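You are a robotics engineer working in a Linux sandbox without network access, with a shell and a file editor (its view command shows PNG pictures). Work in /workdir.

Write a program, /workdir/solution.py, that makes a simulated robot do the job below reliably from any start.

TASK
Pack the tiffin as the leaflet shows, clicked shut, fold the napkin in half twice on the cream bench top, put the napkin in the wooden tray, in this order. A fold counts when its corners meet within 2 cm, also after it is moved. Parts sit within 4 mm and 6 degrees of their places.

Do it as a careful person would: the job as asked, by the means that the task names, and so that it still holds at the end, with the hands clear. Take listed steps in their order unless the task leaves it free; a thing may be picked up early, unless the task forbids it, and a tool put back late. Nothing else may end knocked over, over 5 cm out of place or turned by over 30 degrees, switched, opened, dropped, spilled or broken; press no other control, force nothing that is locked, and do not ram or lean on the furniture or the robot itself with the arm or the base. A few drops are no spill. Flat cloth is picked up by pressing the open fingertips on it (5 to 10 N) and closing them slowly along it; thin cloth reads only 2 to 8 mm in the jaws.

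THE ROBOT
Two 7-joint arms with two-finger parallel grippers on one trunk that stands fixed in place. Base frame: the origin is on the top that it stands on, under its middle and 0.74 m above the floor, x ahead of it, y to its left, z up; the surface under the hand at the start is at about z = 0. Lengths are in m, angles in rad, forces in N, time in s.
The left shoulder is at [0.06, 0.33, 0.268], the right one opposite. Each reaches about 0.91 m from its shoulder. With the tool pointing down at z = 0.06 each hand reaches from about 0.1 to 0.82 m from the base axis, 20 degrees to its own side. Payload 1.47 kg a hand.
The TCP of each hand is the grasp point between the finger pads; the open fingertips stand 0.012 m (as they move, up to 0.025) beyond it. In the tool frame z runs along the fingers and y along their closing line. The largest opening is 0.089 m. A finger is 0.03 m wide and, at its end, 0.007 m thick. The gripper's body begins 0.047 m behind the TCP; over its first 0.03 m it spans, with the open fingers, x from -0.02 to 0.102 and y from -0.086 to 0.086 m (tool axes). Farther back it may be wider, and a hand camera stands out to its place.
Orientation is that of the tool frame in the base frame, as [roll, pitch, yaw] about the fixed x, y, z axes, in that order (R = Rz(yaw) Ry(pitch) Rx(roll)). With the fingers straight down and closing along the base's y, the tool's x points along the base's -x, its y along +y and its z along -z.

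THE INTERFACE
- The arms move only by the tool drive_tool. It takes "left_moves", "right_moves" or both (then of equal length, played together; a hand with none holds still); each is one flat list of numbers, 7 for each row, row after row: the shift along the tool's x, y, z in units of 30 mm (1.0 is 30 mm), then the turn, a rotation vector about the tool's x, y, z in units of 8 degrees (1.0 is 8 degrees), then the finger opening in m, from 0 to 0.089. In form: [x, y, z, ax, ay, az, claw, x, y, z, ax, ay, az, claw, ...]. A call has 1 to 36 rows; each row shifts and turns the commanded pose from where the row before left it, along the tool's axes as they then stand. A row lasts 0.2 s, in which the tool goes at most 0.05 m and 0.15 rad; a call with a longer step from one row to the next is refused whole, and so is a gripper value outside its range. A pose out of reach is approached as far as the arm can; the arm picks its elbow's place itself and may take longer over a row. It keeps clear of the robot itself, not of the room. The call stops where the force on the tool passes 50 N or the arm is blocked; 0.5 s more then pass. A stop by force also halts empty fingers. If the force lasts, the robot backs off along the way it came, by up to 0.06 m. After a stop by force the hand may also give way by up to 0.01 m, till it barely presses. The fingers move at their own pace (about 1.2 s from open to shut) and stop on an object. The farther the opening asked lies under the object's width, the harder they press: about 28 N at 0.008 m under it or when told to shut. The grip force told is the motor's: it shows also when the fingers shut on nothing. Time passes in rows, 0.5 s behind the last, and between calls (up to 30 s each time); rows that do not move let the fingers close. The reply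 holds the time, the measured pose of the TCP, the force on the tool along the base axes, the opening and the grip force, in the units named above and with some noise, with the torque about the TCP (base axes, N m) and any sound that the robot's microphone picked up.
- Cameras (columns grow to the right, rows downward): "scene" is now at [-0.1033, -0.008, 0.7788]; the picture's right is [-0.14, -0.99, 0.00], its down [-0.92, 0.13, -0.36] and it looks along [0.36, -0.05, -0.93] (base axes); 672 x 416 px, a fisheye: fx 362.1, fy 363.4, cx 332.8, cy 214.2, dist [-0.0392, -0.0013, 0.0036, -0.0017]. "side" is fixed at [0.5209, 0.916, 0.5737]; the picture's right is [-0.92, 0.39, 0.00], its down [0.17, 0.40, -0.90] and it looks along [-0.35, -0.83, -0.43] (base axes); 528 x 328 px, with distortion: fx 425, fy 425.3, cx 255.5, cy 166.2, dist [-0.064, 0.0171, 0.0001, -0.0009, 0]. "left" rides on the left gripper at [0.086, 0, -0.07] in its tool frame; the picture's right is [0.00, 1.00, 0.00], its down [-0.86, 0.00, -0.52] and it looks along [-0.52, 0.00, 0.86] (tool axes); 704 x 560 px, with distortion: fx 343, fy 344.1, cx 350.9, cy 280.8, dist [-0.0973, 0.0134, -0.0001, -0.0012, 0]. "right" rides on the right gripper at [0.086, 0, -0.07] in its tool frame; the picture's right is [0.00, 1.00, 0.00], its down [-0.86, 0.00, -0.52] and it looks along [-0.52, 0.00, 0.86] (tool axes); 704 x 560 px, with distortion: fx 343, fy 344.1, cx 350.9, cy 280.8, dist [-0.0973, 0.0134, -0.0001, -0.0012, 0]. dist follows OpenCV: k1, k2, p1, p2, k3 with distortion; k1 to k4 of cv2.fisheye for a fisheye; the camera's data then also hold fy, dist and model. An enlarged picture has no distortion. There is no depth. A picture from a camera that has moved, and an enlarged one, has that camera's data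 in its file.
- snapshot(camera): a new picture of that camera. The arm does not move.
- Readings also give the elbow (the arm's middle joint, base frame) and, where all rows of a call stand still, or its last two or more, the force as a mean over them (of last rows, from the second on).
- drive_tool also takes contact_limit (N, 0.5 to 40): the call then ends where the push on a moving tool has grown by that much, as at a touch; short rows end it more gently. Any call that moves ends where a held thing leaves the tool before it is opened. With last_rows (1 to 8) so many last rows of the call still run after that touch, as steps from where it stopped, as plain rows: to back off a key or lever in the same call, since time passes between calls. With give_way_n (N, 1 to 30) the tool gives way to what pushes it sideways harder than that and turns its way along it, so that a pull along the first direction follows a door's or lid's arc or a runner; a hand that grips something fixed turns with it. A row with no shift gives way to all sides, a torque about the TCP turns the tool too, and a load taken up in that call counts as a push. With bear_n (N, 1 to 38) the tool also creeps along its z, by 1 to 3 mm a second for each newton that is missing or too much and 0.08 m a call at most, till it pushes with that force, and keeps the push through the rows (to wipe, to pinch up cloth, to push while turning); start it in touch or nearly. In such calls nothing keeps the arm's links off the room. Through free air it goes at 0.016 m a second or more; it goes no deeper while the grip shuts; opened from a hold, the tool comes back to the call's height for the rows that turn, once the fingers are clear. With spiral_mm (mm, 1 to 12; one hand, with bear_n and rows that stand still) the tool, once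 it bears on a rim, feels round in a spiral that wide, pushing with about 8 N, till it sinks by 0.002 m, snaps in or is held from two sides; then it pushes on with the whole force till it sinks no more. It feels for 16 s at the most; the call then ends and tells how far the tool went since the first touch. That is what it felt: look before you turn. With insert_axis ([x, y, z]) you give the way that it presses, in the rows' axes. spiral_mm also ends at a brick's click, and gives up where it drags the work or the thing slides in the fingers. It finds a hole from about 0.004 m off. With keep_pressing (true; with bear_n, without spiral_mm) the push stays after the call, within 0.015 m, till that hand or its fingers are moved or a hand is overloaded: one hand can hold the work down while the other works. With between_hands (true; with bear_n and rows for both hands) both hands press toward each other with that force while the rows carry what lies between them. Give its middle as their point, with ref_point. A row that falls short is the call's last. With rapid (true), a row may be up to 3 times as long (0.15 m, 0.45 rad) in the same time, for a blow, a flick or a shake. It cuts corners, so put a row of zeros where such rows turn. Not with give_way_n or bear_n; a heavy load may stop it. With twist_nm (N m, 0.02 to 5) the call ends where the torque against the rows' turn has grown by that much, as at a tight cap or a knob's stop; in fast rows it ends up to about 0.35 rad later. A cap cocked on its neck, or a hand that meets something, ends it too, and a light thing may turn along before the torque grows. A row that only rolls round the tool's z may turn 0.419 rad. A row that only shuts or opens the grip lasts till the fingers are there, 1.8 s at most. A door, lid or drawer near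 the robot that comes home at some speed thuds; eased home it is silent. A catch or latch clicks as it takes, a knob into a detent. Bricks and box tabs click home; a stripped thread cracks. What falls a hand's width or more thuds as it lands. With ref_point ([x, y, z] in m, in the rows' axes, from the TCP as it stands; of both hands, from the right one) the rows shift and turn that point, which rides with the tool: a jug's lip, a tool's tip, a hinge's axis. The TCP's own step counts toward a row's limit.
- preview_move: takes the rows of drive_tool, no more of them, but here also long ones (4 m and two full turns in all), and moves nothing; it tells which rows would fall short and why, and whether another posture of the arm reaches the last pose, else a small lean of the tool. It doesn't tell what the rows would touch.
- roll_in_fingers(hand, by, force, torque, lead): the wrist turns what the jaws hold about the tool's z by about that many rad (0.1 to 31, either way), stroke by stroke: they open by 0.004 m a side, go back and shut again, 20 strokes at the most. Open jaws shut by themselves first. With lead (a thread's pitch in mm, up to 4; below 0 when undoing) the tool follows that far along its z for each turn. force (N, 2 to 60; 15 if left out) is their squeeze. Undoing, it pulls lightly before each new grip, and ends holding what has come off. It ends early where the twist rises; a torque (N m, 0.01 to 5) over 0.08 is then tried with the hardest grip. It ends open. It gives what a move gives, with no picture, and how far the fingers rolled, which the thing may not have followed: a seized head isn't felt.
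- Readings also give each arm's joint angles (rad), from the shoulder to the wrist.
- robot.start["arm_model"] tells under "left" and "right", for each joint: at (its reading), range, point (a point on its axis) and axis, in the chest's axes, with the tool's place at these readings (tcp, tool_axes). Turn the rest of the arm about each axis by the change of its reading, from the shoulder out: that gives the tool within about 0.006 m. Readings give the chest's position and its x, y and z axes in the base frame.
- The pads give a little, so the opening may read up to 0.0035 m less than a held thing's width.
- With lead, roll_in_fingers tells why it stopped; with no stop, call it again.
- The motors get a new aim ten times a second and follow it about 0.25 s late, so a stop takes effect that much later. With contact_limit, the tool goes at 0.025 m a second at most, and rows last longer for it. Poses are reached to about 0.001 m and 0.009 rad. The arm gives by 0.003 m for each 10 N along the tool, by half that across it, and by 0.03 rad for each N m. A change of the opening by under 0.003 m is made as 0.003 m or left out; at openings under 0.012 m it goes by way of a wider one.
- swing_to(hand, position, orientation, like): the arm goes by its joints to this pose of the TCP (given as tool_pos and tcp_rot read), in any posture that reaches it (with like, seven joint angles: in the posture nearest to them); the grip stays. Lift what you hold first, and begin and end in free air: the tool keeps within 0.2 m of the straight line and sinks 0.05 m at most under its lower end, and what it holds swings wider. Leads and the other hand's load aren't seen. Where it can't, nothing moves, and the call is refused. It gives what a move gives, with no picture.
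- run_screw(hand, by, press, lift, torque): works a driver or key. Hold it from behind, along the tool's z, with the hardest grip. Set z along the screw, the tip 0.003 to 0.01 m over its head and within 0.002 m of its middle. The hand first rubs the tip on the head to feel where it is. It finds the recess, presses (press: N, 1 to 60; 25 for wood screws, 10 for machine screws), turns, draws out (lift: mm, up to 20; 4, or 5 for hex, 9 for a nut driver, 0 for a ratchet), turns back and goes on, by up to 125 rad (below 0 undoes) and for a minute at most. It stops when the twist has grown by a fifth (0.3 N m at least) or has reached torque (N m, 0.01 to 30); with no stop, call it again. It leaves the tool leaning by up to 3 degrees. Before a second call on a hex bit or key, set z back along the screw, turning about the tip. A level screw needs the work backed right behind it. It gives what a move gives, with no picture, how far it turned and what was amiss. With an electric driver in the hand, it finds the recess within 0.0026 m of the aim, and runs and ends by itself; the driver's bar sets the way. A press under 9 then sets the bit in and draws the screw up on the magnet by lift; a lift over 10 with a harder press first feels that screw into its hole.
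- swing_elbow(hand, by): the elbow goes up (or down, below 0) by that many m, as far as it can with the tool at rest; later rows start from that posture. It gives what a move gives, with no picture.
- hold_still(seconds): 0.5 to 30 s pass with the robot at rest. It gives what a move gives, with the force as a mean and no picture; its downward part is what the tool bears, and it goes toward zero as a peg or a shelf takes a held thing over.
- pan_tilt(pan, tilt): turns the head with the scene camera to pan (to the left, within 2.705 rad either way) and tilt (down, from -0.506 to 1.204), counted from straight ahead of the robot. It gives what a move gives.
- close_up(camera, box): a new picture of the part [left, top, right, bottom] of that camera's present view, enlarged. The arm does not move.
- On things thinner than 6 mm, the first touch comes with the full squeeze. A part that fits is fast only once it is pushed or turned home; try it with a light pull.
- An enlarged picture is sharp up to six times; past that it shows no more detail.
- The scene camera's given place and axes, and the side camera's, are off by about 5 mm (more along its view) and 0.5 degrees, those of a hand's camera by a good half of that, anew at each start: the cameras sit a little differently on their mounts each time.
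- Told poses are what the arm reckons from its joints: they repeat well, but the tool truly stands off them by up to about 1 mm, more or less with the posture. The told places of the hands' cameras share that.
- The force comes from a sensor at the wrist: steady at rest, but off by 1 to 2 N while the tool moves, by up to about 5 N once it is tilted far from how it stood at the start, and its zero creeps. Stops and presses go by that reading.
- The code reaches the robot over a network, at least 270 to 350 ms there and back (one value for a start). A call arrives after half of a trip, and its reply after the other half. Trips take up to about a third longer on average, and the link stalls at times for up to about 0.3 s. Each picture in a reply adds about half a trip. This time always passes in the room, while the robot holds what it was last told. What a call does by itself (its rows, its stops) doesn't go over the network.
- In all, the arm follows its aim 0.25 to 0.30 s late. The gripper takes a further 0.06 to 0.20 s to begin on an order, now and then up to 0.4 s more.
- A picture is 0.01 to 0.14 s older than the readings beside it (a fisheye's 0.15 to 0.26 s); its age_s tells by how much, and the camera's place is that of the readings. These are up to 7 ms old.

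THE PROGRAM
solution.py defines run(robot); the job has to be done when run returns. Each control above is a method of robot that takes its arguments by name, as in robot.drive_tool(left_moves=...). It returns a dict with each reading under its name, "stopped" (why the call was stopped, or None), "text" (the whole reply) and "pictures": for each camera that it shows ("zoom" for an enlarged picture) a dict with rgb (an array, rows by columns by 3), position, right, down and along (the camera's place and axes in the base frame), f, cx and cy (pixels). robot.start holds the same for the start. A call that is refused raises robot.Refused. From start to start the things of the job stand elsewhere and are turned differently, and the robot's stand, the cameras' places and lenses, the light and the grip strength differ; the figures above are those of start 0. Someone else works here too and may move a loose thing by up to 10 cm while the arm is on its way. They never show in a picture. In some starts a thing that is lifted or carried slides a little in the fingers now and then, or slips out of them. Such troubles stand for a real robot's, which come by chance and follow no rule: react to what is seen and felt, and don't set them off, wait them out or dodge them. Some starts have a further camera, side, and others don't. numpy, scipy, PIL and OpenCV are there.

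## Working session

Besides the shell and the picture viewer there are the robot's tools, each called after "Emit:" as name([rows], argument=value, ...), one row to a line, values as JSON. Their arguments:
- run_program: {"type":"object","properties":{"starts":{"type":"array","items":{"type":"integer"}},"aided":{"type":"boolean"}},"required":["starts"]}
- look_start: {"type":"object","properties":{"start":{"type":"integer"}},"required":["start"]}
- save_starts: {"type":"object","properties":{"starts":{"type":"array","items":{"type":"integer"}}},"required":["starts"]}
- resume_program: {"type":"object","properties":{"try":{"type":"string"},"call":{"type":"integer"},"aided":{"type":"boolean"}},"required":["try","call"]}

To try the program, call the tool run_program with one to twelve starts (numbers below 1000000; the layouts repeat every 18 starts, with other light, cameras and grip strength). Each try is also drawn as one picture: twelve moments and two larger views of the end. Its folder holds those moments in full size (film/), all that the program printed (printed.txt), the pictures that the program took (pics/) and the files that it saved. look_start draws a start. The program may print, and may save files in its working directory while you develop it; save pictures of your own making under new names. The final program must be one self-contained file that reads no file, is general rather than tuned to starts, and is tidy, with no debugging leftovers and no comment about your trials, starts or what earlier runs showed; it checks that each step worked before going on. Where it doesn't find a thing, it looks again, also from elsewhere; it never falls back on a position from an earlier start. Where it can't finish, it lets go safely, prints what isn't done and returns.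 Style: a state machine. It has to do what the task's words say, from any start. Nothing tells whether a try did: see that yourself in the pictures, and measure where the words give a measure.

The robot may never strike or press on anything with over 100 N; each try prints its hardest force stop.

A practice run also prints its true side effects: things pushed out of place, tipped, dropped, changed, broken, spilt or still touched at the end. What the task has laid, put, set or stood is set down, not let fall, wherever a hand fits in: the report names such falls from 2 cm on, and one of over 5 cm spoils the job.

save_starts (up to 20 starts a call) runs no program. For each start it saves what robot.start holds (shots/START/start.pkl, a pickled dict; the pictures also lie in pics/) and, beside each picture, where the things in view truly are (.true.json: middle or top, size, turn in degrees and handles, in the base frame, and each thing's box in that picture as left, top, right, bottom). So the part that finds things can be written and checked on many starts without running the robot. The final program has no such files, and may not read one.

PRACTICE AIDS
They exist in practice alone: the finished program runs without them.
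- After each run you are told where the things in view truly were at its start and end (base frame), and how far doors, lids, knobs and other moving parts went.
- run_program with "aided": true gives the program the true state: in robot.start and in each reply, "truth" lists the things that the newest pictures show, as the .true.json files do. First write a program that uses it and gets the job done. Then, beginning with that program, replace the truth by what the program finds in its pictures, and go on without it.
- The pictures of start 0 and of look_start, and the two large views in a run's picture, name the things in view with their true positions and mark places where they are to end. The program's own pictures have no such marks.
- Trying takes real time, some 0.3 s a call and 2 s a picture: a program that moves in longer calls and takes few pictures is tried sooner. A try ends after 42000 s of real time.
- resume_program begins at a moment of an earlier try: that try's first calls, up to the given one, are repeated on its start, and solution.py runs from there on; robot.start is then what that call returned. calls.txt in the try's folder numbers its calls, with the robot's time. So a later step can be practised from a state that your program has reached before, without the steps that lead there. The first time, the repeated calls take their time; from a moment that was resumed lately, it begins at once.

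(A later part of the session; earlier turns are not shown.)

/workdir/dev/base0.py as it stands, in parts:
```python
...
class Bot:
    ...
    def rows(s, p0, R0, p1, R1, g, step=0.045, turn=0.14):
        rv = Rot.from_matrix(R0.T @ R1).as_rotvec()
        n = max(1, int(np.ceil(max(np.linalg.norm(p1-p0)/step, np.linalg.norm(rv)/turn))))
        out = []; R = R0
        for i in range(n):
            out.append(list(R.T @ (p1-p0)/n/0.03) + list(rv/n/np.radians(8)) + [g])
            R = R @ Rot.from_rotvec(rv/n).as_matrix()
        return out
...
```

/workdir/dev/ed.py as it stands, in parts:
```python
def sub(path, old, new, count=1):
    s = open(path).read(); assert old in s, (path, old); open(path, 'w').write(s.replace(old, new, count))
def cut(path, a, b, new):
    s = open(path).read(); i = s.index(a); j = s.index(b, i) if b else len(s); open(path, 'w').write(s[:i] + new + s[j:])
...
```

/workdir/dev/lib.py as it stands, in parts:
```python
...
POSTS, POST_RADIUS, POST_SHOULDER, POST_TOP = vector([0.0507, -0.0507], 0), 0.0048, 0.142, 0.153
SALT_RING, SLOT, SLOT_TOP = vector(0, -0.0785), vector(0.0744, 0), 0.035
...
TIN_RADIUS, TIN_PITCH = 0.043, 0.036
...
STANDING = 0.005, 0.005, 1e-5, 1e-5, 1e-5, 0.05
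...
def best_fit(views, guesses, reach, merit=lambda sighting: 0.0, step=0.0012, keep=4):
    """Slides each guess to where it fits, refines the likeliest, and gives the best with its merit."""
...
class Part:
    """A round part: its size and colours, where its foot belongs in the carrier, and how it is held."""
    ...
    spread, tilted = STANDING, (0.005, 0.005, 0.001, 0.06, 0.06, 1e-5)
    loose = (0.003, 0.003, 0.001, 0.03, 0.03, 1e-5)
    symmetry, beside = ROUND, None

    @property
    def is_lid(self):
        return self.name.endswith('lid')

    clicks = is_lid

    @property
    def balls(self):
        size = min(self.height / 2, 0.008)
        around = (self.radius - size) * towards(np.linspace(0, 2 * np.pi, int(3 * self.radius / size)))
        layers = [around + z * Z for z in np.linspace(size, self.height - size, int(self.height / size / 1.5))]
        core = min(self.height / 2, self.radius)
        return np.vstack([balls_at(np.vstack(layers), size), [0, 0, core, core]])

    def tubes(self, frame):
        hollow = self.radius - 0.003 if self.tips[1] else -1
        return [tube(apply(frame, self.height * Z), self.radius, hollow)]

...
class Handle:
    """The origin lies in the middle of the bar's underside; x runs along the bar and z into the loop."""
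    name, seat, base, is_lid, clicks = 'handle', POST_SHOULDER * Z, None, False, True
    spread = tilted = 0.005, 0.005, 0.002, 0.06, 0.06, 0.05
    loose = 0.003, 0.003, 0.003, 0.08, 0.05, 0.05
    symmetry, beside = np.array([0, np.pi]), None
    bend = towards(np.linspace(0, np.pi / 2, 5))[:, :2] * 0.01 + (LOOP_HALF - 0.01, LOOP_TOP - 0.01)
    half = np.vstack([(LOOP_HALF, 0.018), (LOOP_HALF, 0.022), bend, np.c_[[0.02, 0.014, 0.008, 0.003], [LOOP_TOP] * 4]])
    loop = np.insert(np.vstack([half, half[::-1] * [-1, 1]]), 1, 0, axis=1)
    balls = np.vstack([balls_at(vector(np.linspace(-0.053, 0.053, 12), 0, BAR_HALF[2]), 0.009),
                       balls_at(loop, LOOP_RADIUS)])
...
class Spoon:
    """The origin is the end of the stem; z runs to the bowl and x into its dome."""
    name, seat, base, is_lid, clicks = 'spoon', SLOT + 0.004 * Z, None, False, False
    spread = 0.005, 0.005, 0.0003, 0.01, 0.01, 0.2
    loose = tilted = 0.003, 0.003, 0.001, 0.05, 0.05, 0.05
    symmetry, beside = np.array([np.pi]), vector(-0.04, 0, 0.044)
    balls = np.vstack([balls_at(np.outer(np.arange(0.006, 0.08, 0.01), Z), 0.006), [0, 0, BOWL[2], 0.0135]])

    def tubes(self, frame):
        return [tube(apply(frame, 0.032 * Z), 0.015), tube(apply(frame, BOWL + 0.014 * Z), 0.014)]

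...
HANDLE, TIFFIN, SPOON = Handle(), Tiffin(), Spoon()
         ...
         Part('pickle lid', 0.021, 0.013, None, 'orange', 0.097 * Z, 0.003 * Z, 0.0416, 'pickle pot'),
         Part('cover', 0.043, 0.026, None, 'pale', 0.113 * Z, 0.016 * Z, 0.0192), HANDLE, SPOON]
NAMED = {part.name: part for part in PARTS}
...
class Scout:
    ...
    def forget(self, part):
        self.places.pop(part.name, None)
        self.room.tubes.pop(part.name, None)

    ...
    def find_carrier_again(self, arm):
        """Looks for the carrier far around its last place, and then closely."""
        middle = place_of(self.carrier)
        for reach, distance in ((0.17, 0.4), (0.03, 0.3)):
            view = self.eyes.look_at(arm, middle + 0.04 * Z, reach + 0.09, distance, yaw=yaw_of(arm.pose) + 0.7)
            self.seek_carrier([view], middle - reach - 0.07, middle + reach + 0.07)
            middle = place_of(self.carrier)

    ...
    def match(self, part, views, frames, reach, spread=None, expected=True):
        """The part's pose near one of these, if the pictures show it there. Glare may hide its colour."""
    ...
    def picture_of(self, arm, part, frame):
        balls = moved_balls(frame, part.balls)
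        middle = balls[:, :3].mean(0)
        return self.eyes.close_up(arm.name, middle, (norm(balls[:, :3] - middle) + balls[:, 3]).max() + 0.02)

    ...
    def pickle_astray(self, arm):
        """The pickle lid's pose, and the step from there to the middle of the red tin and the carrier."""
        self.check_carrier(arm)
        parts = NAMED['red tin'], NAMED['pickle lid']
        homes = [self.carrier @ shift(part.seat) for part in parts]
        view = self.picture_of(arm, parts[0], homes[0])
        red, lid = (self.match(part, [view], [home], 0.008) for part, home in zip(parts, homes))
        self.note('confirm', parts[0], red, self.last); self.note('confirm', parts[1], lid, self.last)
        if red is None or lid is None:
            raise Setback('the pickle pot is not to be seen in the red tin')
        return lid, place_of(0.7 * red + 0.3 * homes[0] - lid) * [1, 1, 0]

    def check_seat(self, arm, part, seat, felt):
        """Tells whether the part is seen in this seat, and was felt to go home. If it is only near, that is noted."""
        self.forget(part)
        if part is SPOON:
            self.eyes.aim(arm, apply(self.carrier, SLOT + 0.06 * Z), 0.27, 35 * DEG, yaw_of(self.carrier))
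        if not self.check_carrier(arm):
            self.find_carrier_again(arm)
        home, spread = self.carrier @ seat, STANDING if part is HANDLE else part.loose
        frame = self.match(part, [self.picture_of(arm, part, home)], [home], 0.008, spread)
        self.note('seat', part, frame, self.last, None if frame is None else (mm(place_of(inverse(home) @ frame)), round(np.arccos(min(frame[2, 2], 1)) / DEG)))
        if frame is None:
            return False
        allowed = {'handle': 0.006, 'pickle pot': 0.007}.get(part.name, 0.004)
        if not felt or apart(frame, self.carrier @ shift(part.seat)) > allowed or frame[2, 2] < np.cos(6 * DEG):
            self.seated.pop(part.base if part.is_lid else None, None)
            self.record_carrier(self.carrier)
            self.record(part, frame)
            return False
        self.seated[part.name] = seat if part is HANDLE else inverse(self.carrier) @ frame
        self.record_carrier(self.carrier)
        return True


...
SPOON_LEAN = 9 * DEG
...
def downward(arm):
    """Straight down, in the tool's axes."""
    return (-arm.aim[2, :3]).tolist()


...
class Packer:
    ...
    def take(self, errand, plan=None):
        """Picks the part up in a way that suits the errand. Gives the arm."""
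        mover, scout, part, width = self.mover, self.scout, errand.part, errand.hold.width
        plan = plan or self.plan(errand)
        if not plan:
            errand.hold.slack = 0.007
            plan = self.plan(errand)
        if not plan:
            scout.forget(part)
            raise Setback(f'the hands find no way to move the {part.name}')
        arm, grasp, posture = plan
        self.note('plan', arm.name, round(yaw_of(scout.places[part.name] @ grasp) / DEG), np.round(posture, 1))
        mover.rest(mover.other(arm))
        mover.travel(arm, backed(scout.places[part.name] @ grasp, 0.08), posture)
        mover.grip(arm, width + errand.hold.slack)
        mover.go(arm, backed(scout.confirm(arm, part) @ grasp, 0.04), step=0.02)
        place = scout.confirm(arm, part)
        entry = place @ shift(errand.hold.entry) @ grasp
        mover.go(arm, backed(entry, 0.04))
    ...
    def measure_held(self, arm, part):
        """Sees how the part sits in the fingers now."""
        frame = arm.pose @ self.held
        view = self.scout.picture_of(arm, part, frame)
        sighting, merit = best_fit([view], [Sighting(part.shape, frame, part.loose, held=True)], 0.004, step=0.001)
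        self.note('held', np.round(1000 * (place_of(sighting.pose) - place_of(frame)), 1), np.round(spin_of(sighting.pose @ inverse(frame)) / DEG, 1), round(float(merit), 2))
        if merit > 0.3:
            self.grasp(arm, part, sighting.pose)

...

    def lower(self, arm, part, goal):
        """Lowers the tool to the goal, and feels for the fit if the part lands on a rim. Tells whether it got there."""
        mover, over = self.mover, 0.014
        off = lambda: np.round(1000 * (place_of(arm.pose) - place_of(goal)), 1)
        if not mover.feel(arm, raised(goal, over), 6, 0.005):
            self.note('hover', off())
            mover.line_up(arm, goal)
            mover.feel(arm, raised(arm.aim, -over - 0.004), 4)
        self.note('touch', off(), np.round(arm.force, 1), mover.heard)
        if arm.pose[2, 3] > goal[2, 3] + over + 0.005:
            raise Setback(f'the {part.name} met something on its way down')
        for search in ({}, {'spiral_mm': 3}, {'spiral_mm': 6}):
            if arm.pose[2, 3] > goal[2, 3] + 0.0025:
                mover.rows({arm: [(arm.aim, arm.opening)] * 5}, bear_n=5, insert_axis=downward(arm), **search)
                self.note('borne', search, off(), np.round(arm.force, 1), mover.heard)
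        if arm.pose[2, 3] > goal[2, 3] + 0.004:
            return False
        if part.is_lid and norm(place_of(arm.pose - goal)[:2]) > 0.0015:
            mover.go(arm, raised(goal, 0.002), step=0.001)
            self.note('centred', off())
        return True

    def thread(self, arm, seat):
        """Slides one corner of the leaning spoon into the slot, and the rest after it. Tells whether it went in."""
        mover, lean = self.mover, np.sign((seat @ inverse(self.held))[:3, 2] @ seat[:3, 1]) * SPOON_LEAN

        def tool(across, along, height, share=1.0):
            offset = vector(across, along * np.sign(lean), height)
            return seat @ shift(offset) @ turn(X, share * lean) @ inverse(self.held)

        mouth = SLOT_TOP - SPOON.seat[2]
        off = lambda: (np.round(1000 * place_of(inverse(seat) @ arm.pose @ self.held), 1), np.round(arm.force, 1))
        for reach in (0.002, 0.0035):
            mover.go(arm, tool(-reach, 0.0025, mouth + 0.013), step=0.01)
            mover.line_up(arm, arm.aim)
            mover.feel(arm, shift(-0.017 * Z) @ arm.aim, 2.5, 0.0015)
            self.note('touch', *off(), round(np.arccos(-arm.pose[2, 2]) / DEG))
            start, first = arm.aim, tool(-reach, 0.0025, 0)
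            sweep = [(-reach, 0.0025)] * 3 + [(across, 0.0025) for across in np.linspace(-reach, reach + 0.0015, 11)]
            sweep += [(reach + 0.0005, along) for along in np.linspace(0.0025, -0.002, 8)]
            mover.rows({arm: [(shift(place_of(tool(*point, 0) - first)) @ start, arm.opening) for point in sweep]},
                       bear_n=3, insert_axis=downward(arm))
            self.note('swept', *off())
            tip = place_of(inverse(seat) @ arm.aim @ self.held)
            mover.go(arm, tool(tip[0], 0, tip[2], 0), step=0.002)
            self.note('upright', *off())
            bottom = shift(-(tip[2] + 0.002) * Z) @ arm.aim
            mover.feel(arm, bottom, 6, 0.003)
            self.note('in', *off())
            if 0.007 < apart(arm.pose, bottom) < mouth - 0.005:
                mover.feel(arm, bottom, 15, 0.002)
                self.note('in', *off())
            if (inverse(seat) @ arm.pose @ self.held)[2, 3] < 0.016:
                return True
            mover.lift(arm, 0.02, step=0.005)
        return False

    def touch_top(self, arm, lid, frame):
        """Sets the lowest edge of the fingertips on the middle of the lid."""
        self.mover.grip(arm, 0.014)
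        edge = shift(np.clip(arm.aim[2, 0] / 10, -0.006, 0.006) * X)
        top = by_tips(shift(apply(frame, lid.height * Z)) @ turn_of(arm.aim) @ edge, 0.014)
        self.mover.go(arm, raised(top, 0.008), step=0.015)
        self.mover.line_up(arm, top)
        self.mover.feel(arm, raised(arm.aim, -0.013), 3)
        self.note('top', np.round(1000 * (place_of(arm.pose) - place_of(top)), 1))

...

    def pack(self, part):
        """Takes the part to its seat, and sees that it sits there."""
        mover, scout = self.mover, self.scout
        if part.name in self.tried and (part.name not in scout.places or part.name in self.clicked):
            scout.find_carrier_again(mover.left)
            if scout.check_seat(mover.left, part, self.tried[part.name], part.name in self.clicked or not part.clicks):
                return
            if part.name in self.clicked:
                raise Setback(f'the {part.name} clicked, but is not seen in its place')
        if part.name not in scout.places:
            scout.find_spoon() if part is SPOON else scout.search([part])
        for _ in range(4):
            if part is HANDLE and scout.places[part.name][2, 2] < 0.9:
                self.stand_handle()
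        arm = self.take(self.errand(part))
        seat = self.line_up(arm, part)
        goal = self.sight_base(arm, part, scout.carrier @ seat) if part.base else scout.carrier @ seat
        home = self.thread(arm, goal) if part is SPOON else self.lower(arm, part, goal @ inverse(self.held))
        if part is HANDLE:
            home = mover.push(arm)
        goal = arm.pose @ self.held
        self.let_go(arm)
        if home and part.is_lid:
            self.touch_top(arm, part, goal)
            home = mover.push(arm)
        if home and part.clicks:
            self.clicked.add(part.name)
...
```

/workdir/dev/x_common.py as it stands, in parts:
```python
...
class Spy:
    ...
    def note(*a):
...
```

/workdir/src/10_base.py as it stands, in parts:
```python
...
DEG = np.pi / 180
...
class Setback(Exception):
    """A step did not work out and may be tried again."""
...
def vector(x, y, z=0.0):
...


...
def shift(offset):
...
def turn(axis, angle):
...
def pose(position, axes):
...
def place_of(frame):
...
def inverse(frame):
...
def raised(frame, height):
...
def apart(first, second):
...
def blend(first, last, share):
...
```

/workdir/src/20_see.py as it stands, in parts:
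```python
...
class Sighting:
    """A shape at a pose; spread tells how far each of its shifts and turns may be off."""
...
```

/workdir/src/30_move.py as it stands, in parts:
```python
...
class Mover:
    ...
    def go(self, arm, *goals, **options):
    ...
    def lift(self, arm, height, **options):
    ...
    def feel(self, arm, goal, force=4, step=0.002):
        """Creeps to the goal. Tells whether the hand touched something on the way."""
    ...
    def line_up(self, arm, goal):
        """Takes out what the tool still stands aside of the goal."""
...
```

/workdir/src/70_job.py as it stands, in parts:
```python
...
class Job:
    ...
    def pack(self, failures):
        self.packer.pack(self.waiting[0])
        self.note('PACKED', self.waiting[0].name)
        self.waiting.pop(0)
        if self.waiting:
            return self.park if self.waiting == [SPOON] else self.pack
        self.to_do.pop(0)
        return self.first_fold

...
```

```bash
cd /workdir && for r in runs/126_* runs/127_*; do awk -v r=$r '/ held /{h=$0} / touch /{t=$0} / borne /{b=b "\n      " $0} / seat /{ if (b ~ /spiral/) print r, "\n      " h "\n      " t b "\n      " $0; b=""}' $r/log.txt; done | cut -c1-150; find runs -name "*.png" -path "*pics*" | wc -l
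```

```text
runs/126_start57 
      398 held [1.5 2.  2.2] [ 2.1 -1.9  0. ] 0.66
      404 touch [ 0.7 -0.2  7.4] [0.  0.2 0.9] 
      406 borne {} [ 0.2 -0.4  7.3] [0.3 0.9 4.9] 
      416 borne {'spiral_mm': 3} [ 2.3  0.4 -1.1] [0.2 0.2 0.7] 
      439 seat salt lid [-1, -1, 1] (0.8, 1.0) ([1, 2, 0], 0) true [0, 1, 6] 0
runs/126_start59 
      185 held [ 0.7  0.4 -0.3] [-0.5  1.4  0. ] 0.54
      198 touch [1.3 0.5 5.3] [-0.4 -0.1 -0.8] 
      200 borne {} [1.7 0.5 4.8] [0.7 1.5 3. ] 
      217 borne {'spiral_mm': 3} [3.  1.2 4.2] [ 1.3 -1.7  4. ] 
      222 borne {'spiral_mm': 6} [ 0.9 -1.7  4.5] [ 0.1  0.4 -1.2] 
      229 seat yellow tin [0, 1, 0] (0.69, 0.7) ([0, -1, 0], 1) true [2, 1, 20] 0
runs/126_start61 
      398 held [0.4 0.8 0.3] [ 0.1 -0.2 -0. ] 0.58
      405 touch [-0.5 -0.2  7.7] [ 0.  -0.1  0.6] 
      407 borne {} [0.6 0.3 6.7] [-1.1  0.2  4.1] 
      414 borne {'spiral_mm': 3} [ 1.6  1.3 -0.5] [-0.1  0.3  2.9] 
      434 seat salt lid [1, 1, 1] (0.64, 1.0) ([0, 2, 0], 1) true [-1, -1, 6] 0
runs/126_start63 
      379 held [ 0.2  0.6 -0.3] [ 0.  -0.2 -0. ] 0.89
      389 touch [-0.1  0.4  4.7] [0.7 0.5 0.6] 
      391 borne {} [0.6 0.5 4.3] [-0.1  0.3  4.4] 
      395 borne {'spiral_mm': 3} [ 0.5  0.4 -2.9] [0.6 0.5 0.8] 
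      412 seat salt lid [2, 1, 5] (0.69, 1.0) ([4, 4, 1], 1) true [0, 157, 2] 0
runs/126_start63 
      639 held [-0.   0.   0.6] [ 2.   0.1 -0.4] 0.8
      645 touch [ 0.1 -0.5 11. ] [0.1 0.7 0.7] heard: snap
      647 borne {} [ 0.5 -0.6 11. ] [-1.   0.9  4.5] heard: snap
      652 borne {'spiral_mm': 3} [-1.7  0.5  1.6] [0.3 0.3 0.8] heard: snap
      666 seat handle [-1, 0, -3] (0.93, 0.55) ([-1, 0, 0], 0) true [0, 0, 22] 0
runs/126_start66 
      784 held [-1.6 -1.5  0.7] [ 0.4  0.1 -0. ] 0.75
      790 touch [ 0.4 -0.1 10.9] [-0.4  0.1  1.2] heard: snap
      792 borne {} [ 0.5 -0.3 10.9] [0.1 0.3 4. ] heard: snap
      796 borne {'spiral_mm': 3} [-1.6 -0.7  3. ] [-2.1 -0.1  2.9] heard: snap
      813 borne {'spiral_mm': 6} [-3.9 -1.5  2.3] [-0.5 -0.3  4.1] heard: snap
      826 seat handle [-1, -1, -3] (0.97, 1.0) ([-1, 0, 0], 0) true [0, 0, 22] 0
runs/126_start68 
      127 held [ 0.2  2.2 -0.3] [ 0.8 -1.4 -0. ] 0.49
      141 touch [0.  0.  4.8] [ 0.1 -0.3 -2. ] 
      143 borne {} [0.1 0.3 3.8] [-1.9  1.1  2.2] 
      153 borne {'spiral_mm': 3} [-3.4  4.1  4. ] [-0.3 -2.3 -0.4] 
      170 borne {'spiral_mm': 6} [-1.5  2.5  2.8] [-7.8  0.7  4.9] 
      177 seat yellow tin [2, 3, 1] (0.74, 1.0) ([2, 2, 1], 1) true [-1, 1, 20] 0
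runs/126_start68 
      201 held [ 0.9  0.8 -0.4] [-0.6  0.6  0. ] 0.84
      214 touch [ 1.  -0.2  6.5] [ 0.1 -0.3 -2.4] 
      216 borne {} [ 1.3 -0.6  6.2] [-2.4  1.1  5. ] 
      233 borne {'spiral_mm': 3} [-1.6 -0.7  5.9] [ 0.9 -2.3  2. ] 
      246 borne {'spiral_mm': 6} [-2.1 -7.7 -1.3] [ 0.1 -0.3 -2. ] 
      252 seat green tin [1, 2, 1] (0.75, 0.5) ([-1, 0, 1], 2) true [2, -1, 20] 0
runs/126_start68 
      479 held [ 0.1  0.4 -0.2] [-0.2 -0.1 -0. ] 0.92
      484 touch [-0.   0.   3.9] [-0.1  0.1 -1. ] 
      486 borne {} [ 1.4 -0.8  3.5] [-0.6 -0.1  5.7] 
      491 borne {'spiral_mm': 3} [ 1.6 -2.1 -3.9] [0.  0.3 0.4] 
      512 seat salt lid [5, 4, 5] (0.64, 1.0) ([4, 2, 0], 0) true [-2, 156, 2] 0
runs/126_start71 
      720 held [-0.1 -1.2  0.9] [-1.1  0.4 -0.3] 0.8
      728 touch [ 0.5 -0.2 11.5] [-0.3  0.1  0.7] heard: snap
      730 borne {} [ 0.9  0.3 11. ] [-0.2  1.   4.5] heard: snap
      736 borne {'spiral_mm': 3} [-0.6 -3.3  3.2] [-0.1  0.6  0.9] heard: snap
      753 borne {'spiral_mm': 6} [ 2.  -2.3  2.1] [2.  3.8 1.8] heard: snap
      767 seat handle [0, -1, -4] (0.94, 1.0) ([-1, 0, 0], 0) true [0, 0, 22] 0
runs/127_start58 
      156 held [ 2.5 -0.3 -0.9] [-0.5  0.4 -0. ] 0.5
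      170 touch [ 0.7 -0.6  3.7] [ 0.3 -0.3 -0.7] 
      172 borne {} [ 0.8 -0.6  3.6] [-0.4  1.3  2.8] 
      189 borne {'spiral_mm': 3} [ 1.  -2.9  3.1] [-0.1  2.6  1.2] 
      206 borne {'spiral_mm': 6} [0.7 2.  2.4] [-3.6  4.9  4.6] 
      212 seat yellow tin [0, -1, -3] (0.81, 0.85) ([2, -2, -2], 1) true [1, -3, 21] 1
runs/127_start68 
      214 held [ 2.7  2.4 -2.2] [ 1.  -1.5  0. ] 0.63
      228 touch [ 0.2 -0.5  3.5] [-0.3 -0.2 -2.3] 
      230 borne {} [ 0.2 -0.7  3.1] [-0.2 -0.8  3.4] 
      239 borne {'spiral_mm': 3} [ 1.3 -1.1  2.8] [ 0.  -0.1 -1.9] 
      247 borne {'spiral_mm': 6} [-1.4  1.8  2.5] [-0.1  0.4  0.1] 
      252 seat yellow tin [1, 1, 0] (0.74, 0.85) ([-2, 1, 0], 1) true [-1, -2, 20] 0
runs/127_start80 
      212 held [-0.5  1.1 -0.7] [0.4 0.2 0. ] 0.82
      222 touch [ 0.2 -0.8  5.8] [-0.7 -0.2  0.8] 
      224 borne {} [ 0.6 -1.   5.8] [-1.7 -0.2  4.6] 
      241 borne {'spiral_mm': 3} [ 2.4 -0.4  5.2] [-2.7  0.8  5.3] 
      258 borne {'spiral_mm': 6} [-0.7  1.5  4.7] [-1.2  1.3  1.6] 
      264 seat red tin [0, 1, -1] (0.74, 1.0) ([2, 2, -1], 1) true [-1, -2, 20] 0
runs/127_start83 
      253 held [ 4.1  2.4 -0.6] [ 1.8 -0.5 -0. ] 0.72
      267 touch [-0.4  0.6  3.8] [ 1.1 -0.2  1. ] 
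      269 borne {} [-0.3  0.6  3.6] [1.8 0.9 3.3] 
      286 borne {'spiral_mm': 3} [1.  2.9 3.2] [-2.2  0.1  6.4] 
      303 borne {'spiral_mm': 6} [3.1 6.4 2.5] [-7.7  3.6  8.2] 
      310 seat red tin [1, 0, -1] (0.83, 1.0) ([1, 2, -1], 1) true [0, 5, 20] 0
3
```

```bash
cd /workdir && cat > /tmp/e1.py <<'EOF'
from ed import *
sub(P, """        sighting, merit = best_fit([view], [Sighting(part.shape, frame, part.loose, held=True)], 0.004, step=0.001)
""", """        guesses = [Sighting(part.shape, raised(frame, -slid), part.loose, held=True)
                   for slid in ((0, 0.003, 0.006) if part.nests else (0,))]
        sighting, merit = best_fit([view], guesses, 0.004, lambda guess: -5 * apart(guess.pose, frame), 0.001)
""")
sub(P, """    def lower(self, arm, part, goal):
        \"\"\"Lowers the tool to the goal, and feels for the fit if the part lands on a rim. Tells whether it got there.\"\"\"
""", """    def lower(self, arm, part, goal, searching):
        \"\"\"Lowers the tool to the goal, and may feel round for the fit on a rim. Tells whether it got there.\"\"\"
""")
sub(P, """        for search in ({}, {'spiral_mm': 3}, {'spiral_mm': 6}):
""", """        for search in ({}, {'spiral_mm': 3}, {'spiral_mm': 6}) if searching else ({},):
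""")
sub(P, """        if arm.pose[2, 3] > goal[2, 3] + 0.004:
            return False
""", """        if arm.pose[2, 3] > goal[2, 3] + (0.004 if searching else 0.0025):
            return False
""")
cut(P, "    def thread(self, arm, seat):", "    def touch_top(", '''    def thread(self, arm, seat):
        """Slides one corner of the leaning spoon into the slot, and the rest after it."""
        mover, lean = self.mover, np.sign((seat @ inverse(self.held))[:3, 2] @ seat[:3, 1]) * SPOON_LEAN

        def tool(across, along, height, share=1.0):
            offset = vector(across, along * np.sign(lean), height)
            return seat @ shift(offset) @ turn(X, share * lean) @ inverse(self.held)

        mouth = SLOT_TOP - SPOON.seat[2]
        off = lambda: (np.round(1000 * place_of(inverse(seat) @ arm.pose @ self.held), 1), np.round(arm.force, 1))
        for reach, span in ((0.002, 0.0025), (0.0035, 0.0025), (0.002, 0.006), (0.005, 0.004)):
            mover.go(arm, tool(-reach, span, mouth + 0.013), step=0.01)
            mover.line_up(arm, arm.aim)
            push = max(1.0, float(arm.force[2]) + 4)
            mover.feel(arm, shift(-0.017 * Z) @ arm.aim, 2.5, 0.0015)
            self.note('touch', *off(), round(np.arccos(-arm.pose[2, 2]) / DEG), push)
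            start, first = arm.aim, tool(-reach, span, 0)
            sweep = [(-reach, span)] * 3 + [(across, span) for across in np.linspace(-reach, reach + 0.0015, 11)]
            sweep += [(reach + 0.0005, along) for along in np.linspace(span, 0.0005 - span, 8)]
            mover.rows({arm: [(shift(place_of(tool(*point, 0) - first)) @ start, arm.opening) for point in sweep]},
                       bear_n=push, insert_axis=downward(arm))
            self.note('swept', *off())
            tip = place_of(inverse(seat) @ arm.aim @ self.held)
            mover.go(arm, tool(tip[0], 0, tip[2], 0), step=0.002)
            self.note('upright', *off())
            bottom = shift(-(tip[2] + 0.002) * Z) @ arm.aim
            mover.feel(arm, bottom, 6, 0.003)
            self.note('in', *off())
            if 0.007 < apart(arm.pose, bottom) < mouth - 0.005:
                mover.feel(arm, bottom, 15, 0.002)
                self.note('in', *off())
            if (inverse(seat) @ arm.pose @ self.held)[2, 3] < 0.016:
                return True
            mover.lift(arm, 0.02, step=0.005)
        raise Setback('the spoon does not go into its slot')

''')
sub(P, """    def pack(self, part):
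""", """    def pack(self, part, failures):
""")
sub(P, """            scout.find_carrier_again(mover.left)
            if scout.check_seat(""", """            scout.forget(part)
            scout.find_carrier_again(mover.left)
            if scout.check_seat(""")
sub(P, """        home = self.thread(arm, goal) if part is SPOON else self.lower(arm, part, goal @ inverse(self.held))
""", """        if part is SPOON:
            home = self.thread(arm, goal)
        else:
            home = self.lower(arm, part, goal @ inverse(self.held), searching=failures > 1 or not part.nests)
""")
sub('src/70_job.py', "self.packer.pack(self.waiting[0])", "self.packer.pack(self.waiting[0], failures)")
sub(T, """    clicks = is_lid
""", """    clicks = is_lid

    @property
    def nests(self):
        return self.radius == TIN_RADIUS
""")
sub(T, "name, seat, base, is_lid, clicks = 'handle', POST_SHOULDER * Z, None, False, True", "name, seat, base, is_lid, clicks, nests = 'handle', POST_SHOULDER * Z, None, False, True, False")
sub(T, "name, seat, base, is_lid, clicks = 'spoon', SLOT + 0.004 * Z, None, False, False", "name, seat, base, is_lid, clicks, nests = 'spoon', SLOT + 0.004 * Z, None, False, False, False")
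sub(T, "Part('cover', 0.043,", "Part('cover', TIN_RADIUS,")
cut(S, "        parts = NAMED['red tin'], NAMED['pickle lid']", "    def check_seat(", '''        red, lid = NAMED['red tin'], NAMED['pickle lid']
        home = self.carrier @ shift(red.seat)
        view = self.picture_of(arm, red, home)
        rim, merit = best_fit([view], [Sighting(red.shape, home, STANDING)], 0.008, step=0.001)
        frame = self.match(lid, [view], [self.carrier @ shift(lid.seat)], 0.008)
        self.note('confirm', red, rim.pose, round(float(merit), 2)); self.note('confirm', lid, frame, self.last)
        if frame is None:
            raise Setback('the pickle pot is not to be seen in the red tin')
        return frame, place_of(blend(home, rim.pose, 0.7 * (merit > 0.42)) - frame) * [1, 1, 0]

''')
sub(S, "{'handle': 0.006, 'pickle pot': 0.007}", "{'handle': 0.006, 'pickle pot': 0.007, 'pickle lid': 0.005}")
sub(S, "self.seated.pop(part.base if part.is_lid else None, None)", "self.seated.pop(part.base if part.is_lid and not felt else None, None)")
EOF
PYTHONPATH=dev python3 /tmp/e1.py; cat dev/ed.py; grep -n "def blend" -A6 src/10_base.py; grep -h " touch \[.*\] \[.*\] [0-9][0-9]$" runs/12[67]_*/log.txt | cut -c1-100; grep -h "swept" runs/12[67]_*/log.txt | cut -c1-100
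```

```text
def sub(path, old, new, count=1):
    s = open(path).read(); assert old in s, (path, old); open(path, 'w').write(s.replace(old, new, count))
def cut(path, a, b, new):
    s = open(path).read(); i = s.index(a); j = s.index(b, i) if b else len(s); open(path, 'w').write(s[:i] + new + s[j:])
B, V, H, M, EY, F, T, G, S, P, N = ('/workdir/src/' + n + '.py' for n in '10_base 20_see 25_shapes 30_move 35_eyes 40_find 42_things 45_gingham 50_scout 55_pack 60_napkin'.split())
122:def blend(first, last, share):
123-    step = inverse(first) @ last
124-    return first @ shift(share * place_of(step)) @ spin(share * spin_of(step))
125-
126-
127-def pointing(yaw, pitch=0.0):
128-    """Fingers down, camera on the yaw side; with pitch the fingers lean to that side."""
628 touch [-1.4  1.9 34.1] [ 0.4 -0.5  0.7] 74
684 touch [-2.2 -2.3 36.3] [-0.1 -1.2  1.3] 64
822 touch [-2.8 -2.  32.1] [-0.5 -0.2  0.8] 64
726 touch [-2.1 -2.3 35.3] [-0.8  0.2  1.2] 64
882 touch [-2.5 -2.3 35.5] [0.  0.  0.9] 64
685 touch [-1.4 -2.3 35.8] [-1.2  0.3  0.8] 64
824 touch [-2.  -1.7 36. ] [0.3 0.2 0.9] 64
745 touch [-2.  -2.  32.4] [-2.7  0.8  2.3] 64
765 touch [-2.8 -1.7 32.3] [-3.   0.6  2.8] 64
706 touch [-1.9 -1.9 36.8] [-1.1 -2.3  1.2] 64
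731 touch [-1.7 -2.6 35.1] [-0.8 -0.3  0.9] 64
763 touch [-2.1 -2.  32.6] [-0.4  0.4 -0.9] 74
692 touch [-2.4  2.7 33.3] [-0.2 -0.4  0.4] 74
702 touch [-1.9 -2.6 30.7] [ 1.  -0.4  1. ] 64
675 touch [-1.7 -2.1 34.4] [ 0.3 -1.  -0.2] 64
691 touch [-2.1  2.2 36.9] [-2.5  0.4 -1.4] 75
773 touch [-0.9 -2.7 31.3] [0.  0.8 1. ] 64
737 touch [-2.3 -1.8 33.2] [ 0.5 -1.3 -0.1] 74
633 swept [ 1.6  0.5 26.1] [0.  2.8 1.7]
689 swept [ 1.2  1.4 31. ] [-0.7 -3.2  0.6]
827 swept [ 1.  -1.  26.1] [-3.9 -3.9  3.4]
732 swept [ 1.3  0.7 30.3] [-1.5 -2.8  1.7]
888 swept [ 1.6  1.4 30.1] [-0.2 -1.1  0.5]
690 swept [ 0.9  0.7 29.2] [-4.9 -1.6  2. ]
829 swept [ 1.   1.7 32.8] [-2.4 -0.4  0.5]
750 swept [ 1.4  1.1 31.9] [-3.3 -1.1  4.1]
770 swept [ 3.7  2.3 32.4] [-2.8  0.3  2.2]
711 swept [ 2.   2.4 33.6] [-1.5 -2.2  0.3]
737 swept [ 1.4  0.9 29.6] [-2.4 -2.   2.1]
768 swept [ 0.8 -3.3 19.5] [-4.1 -5.2  0.2]
697 swept [ 1.3  1.2 24.6] [ 0.1  4.6 -0.4]
708 swept [ 1.  -1.7 26.1] [ 1.6 -5.5  2.1]
680 swept [ 0.1  0.5 24.6] [-3.7 -1.4  0.8]
697 swept [ 1.9 -1.9 30.9] [-3.   0.5 -2.4]
779 swept [ 1.  -2.4 28.7] [-4.  -4.5  1.1]
743 swept [ 1.8 -1.1 27.7] [ 0.3 -4.8  1.4]
```

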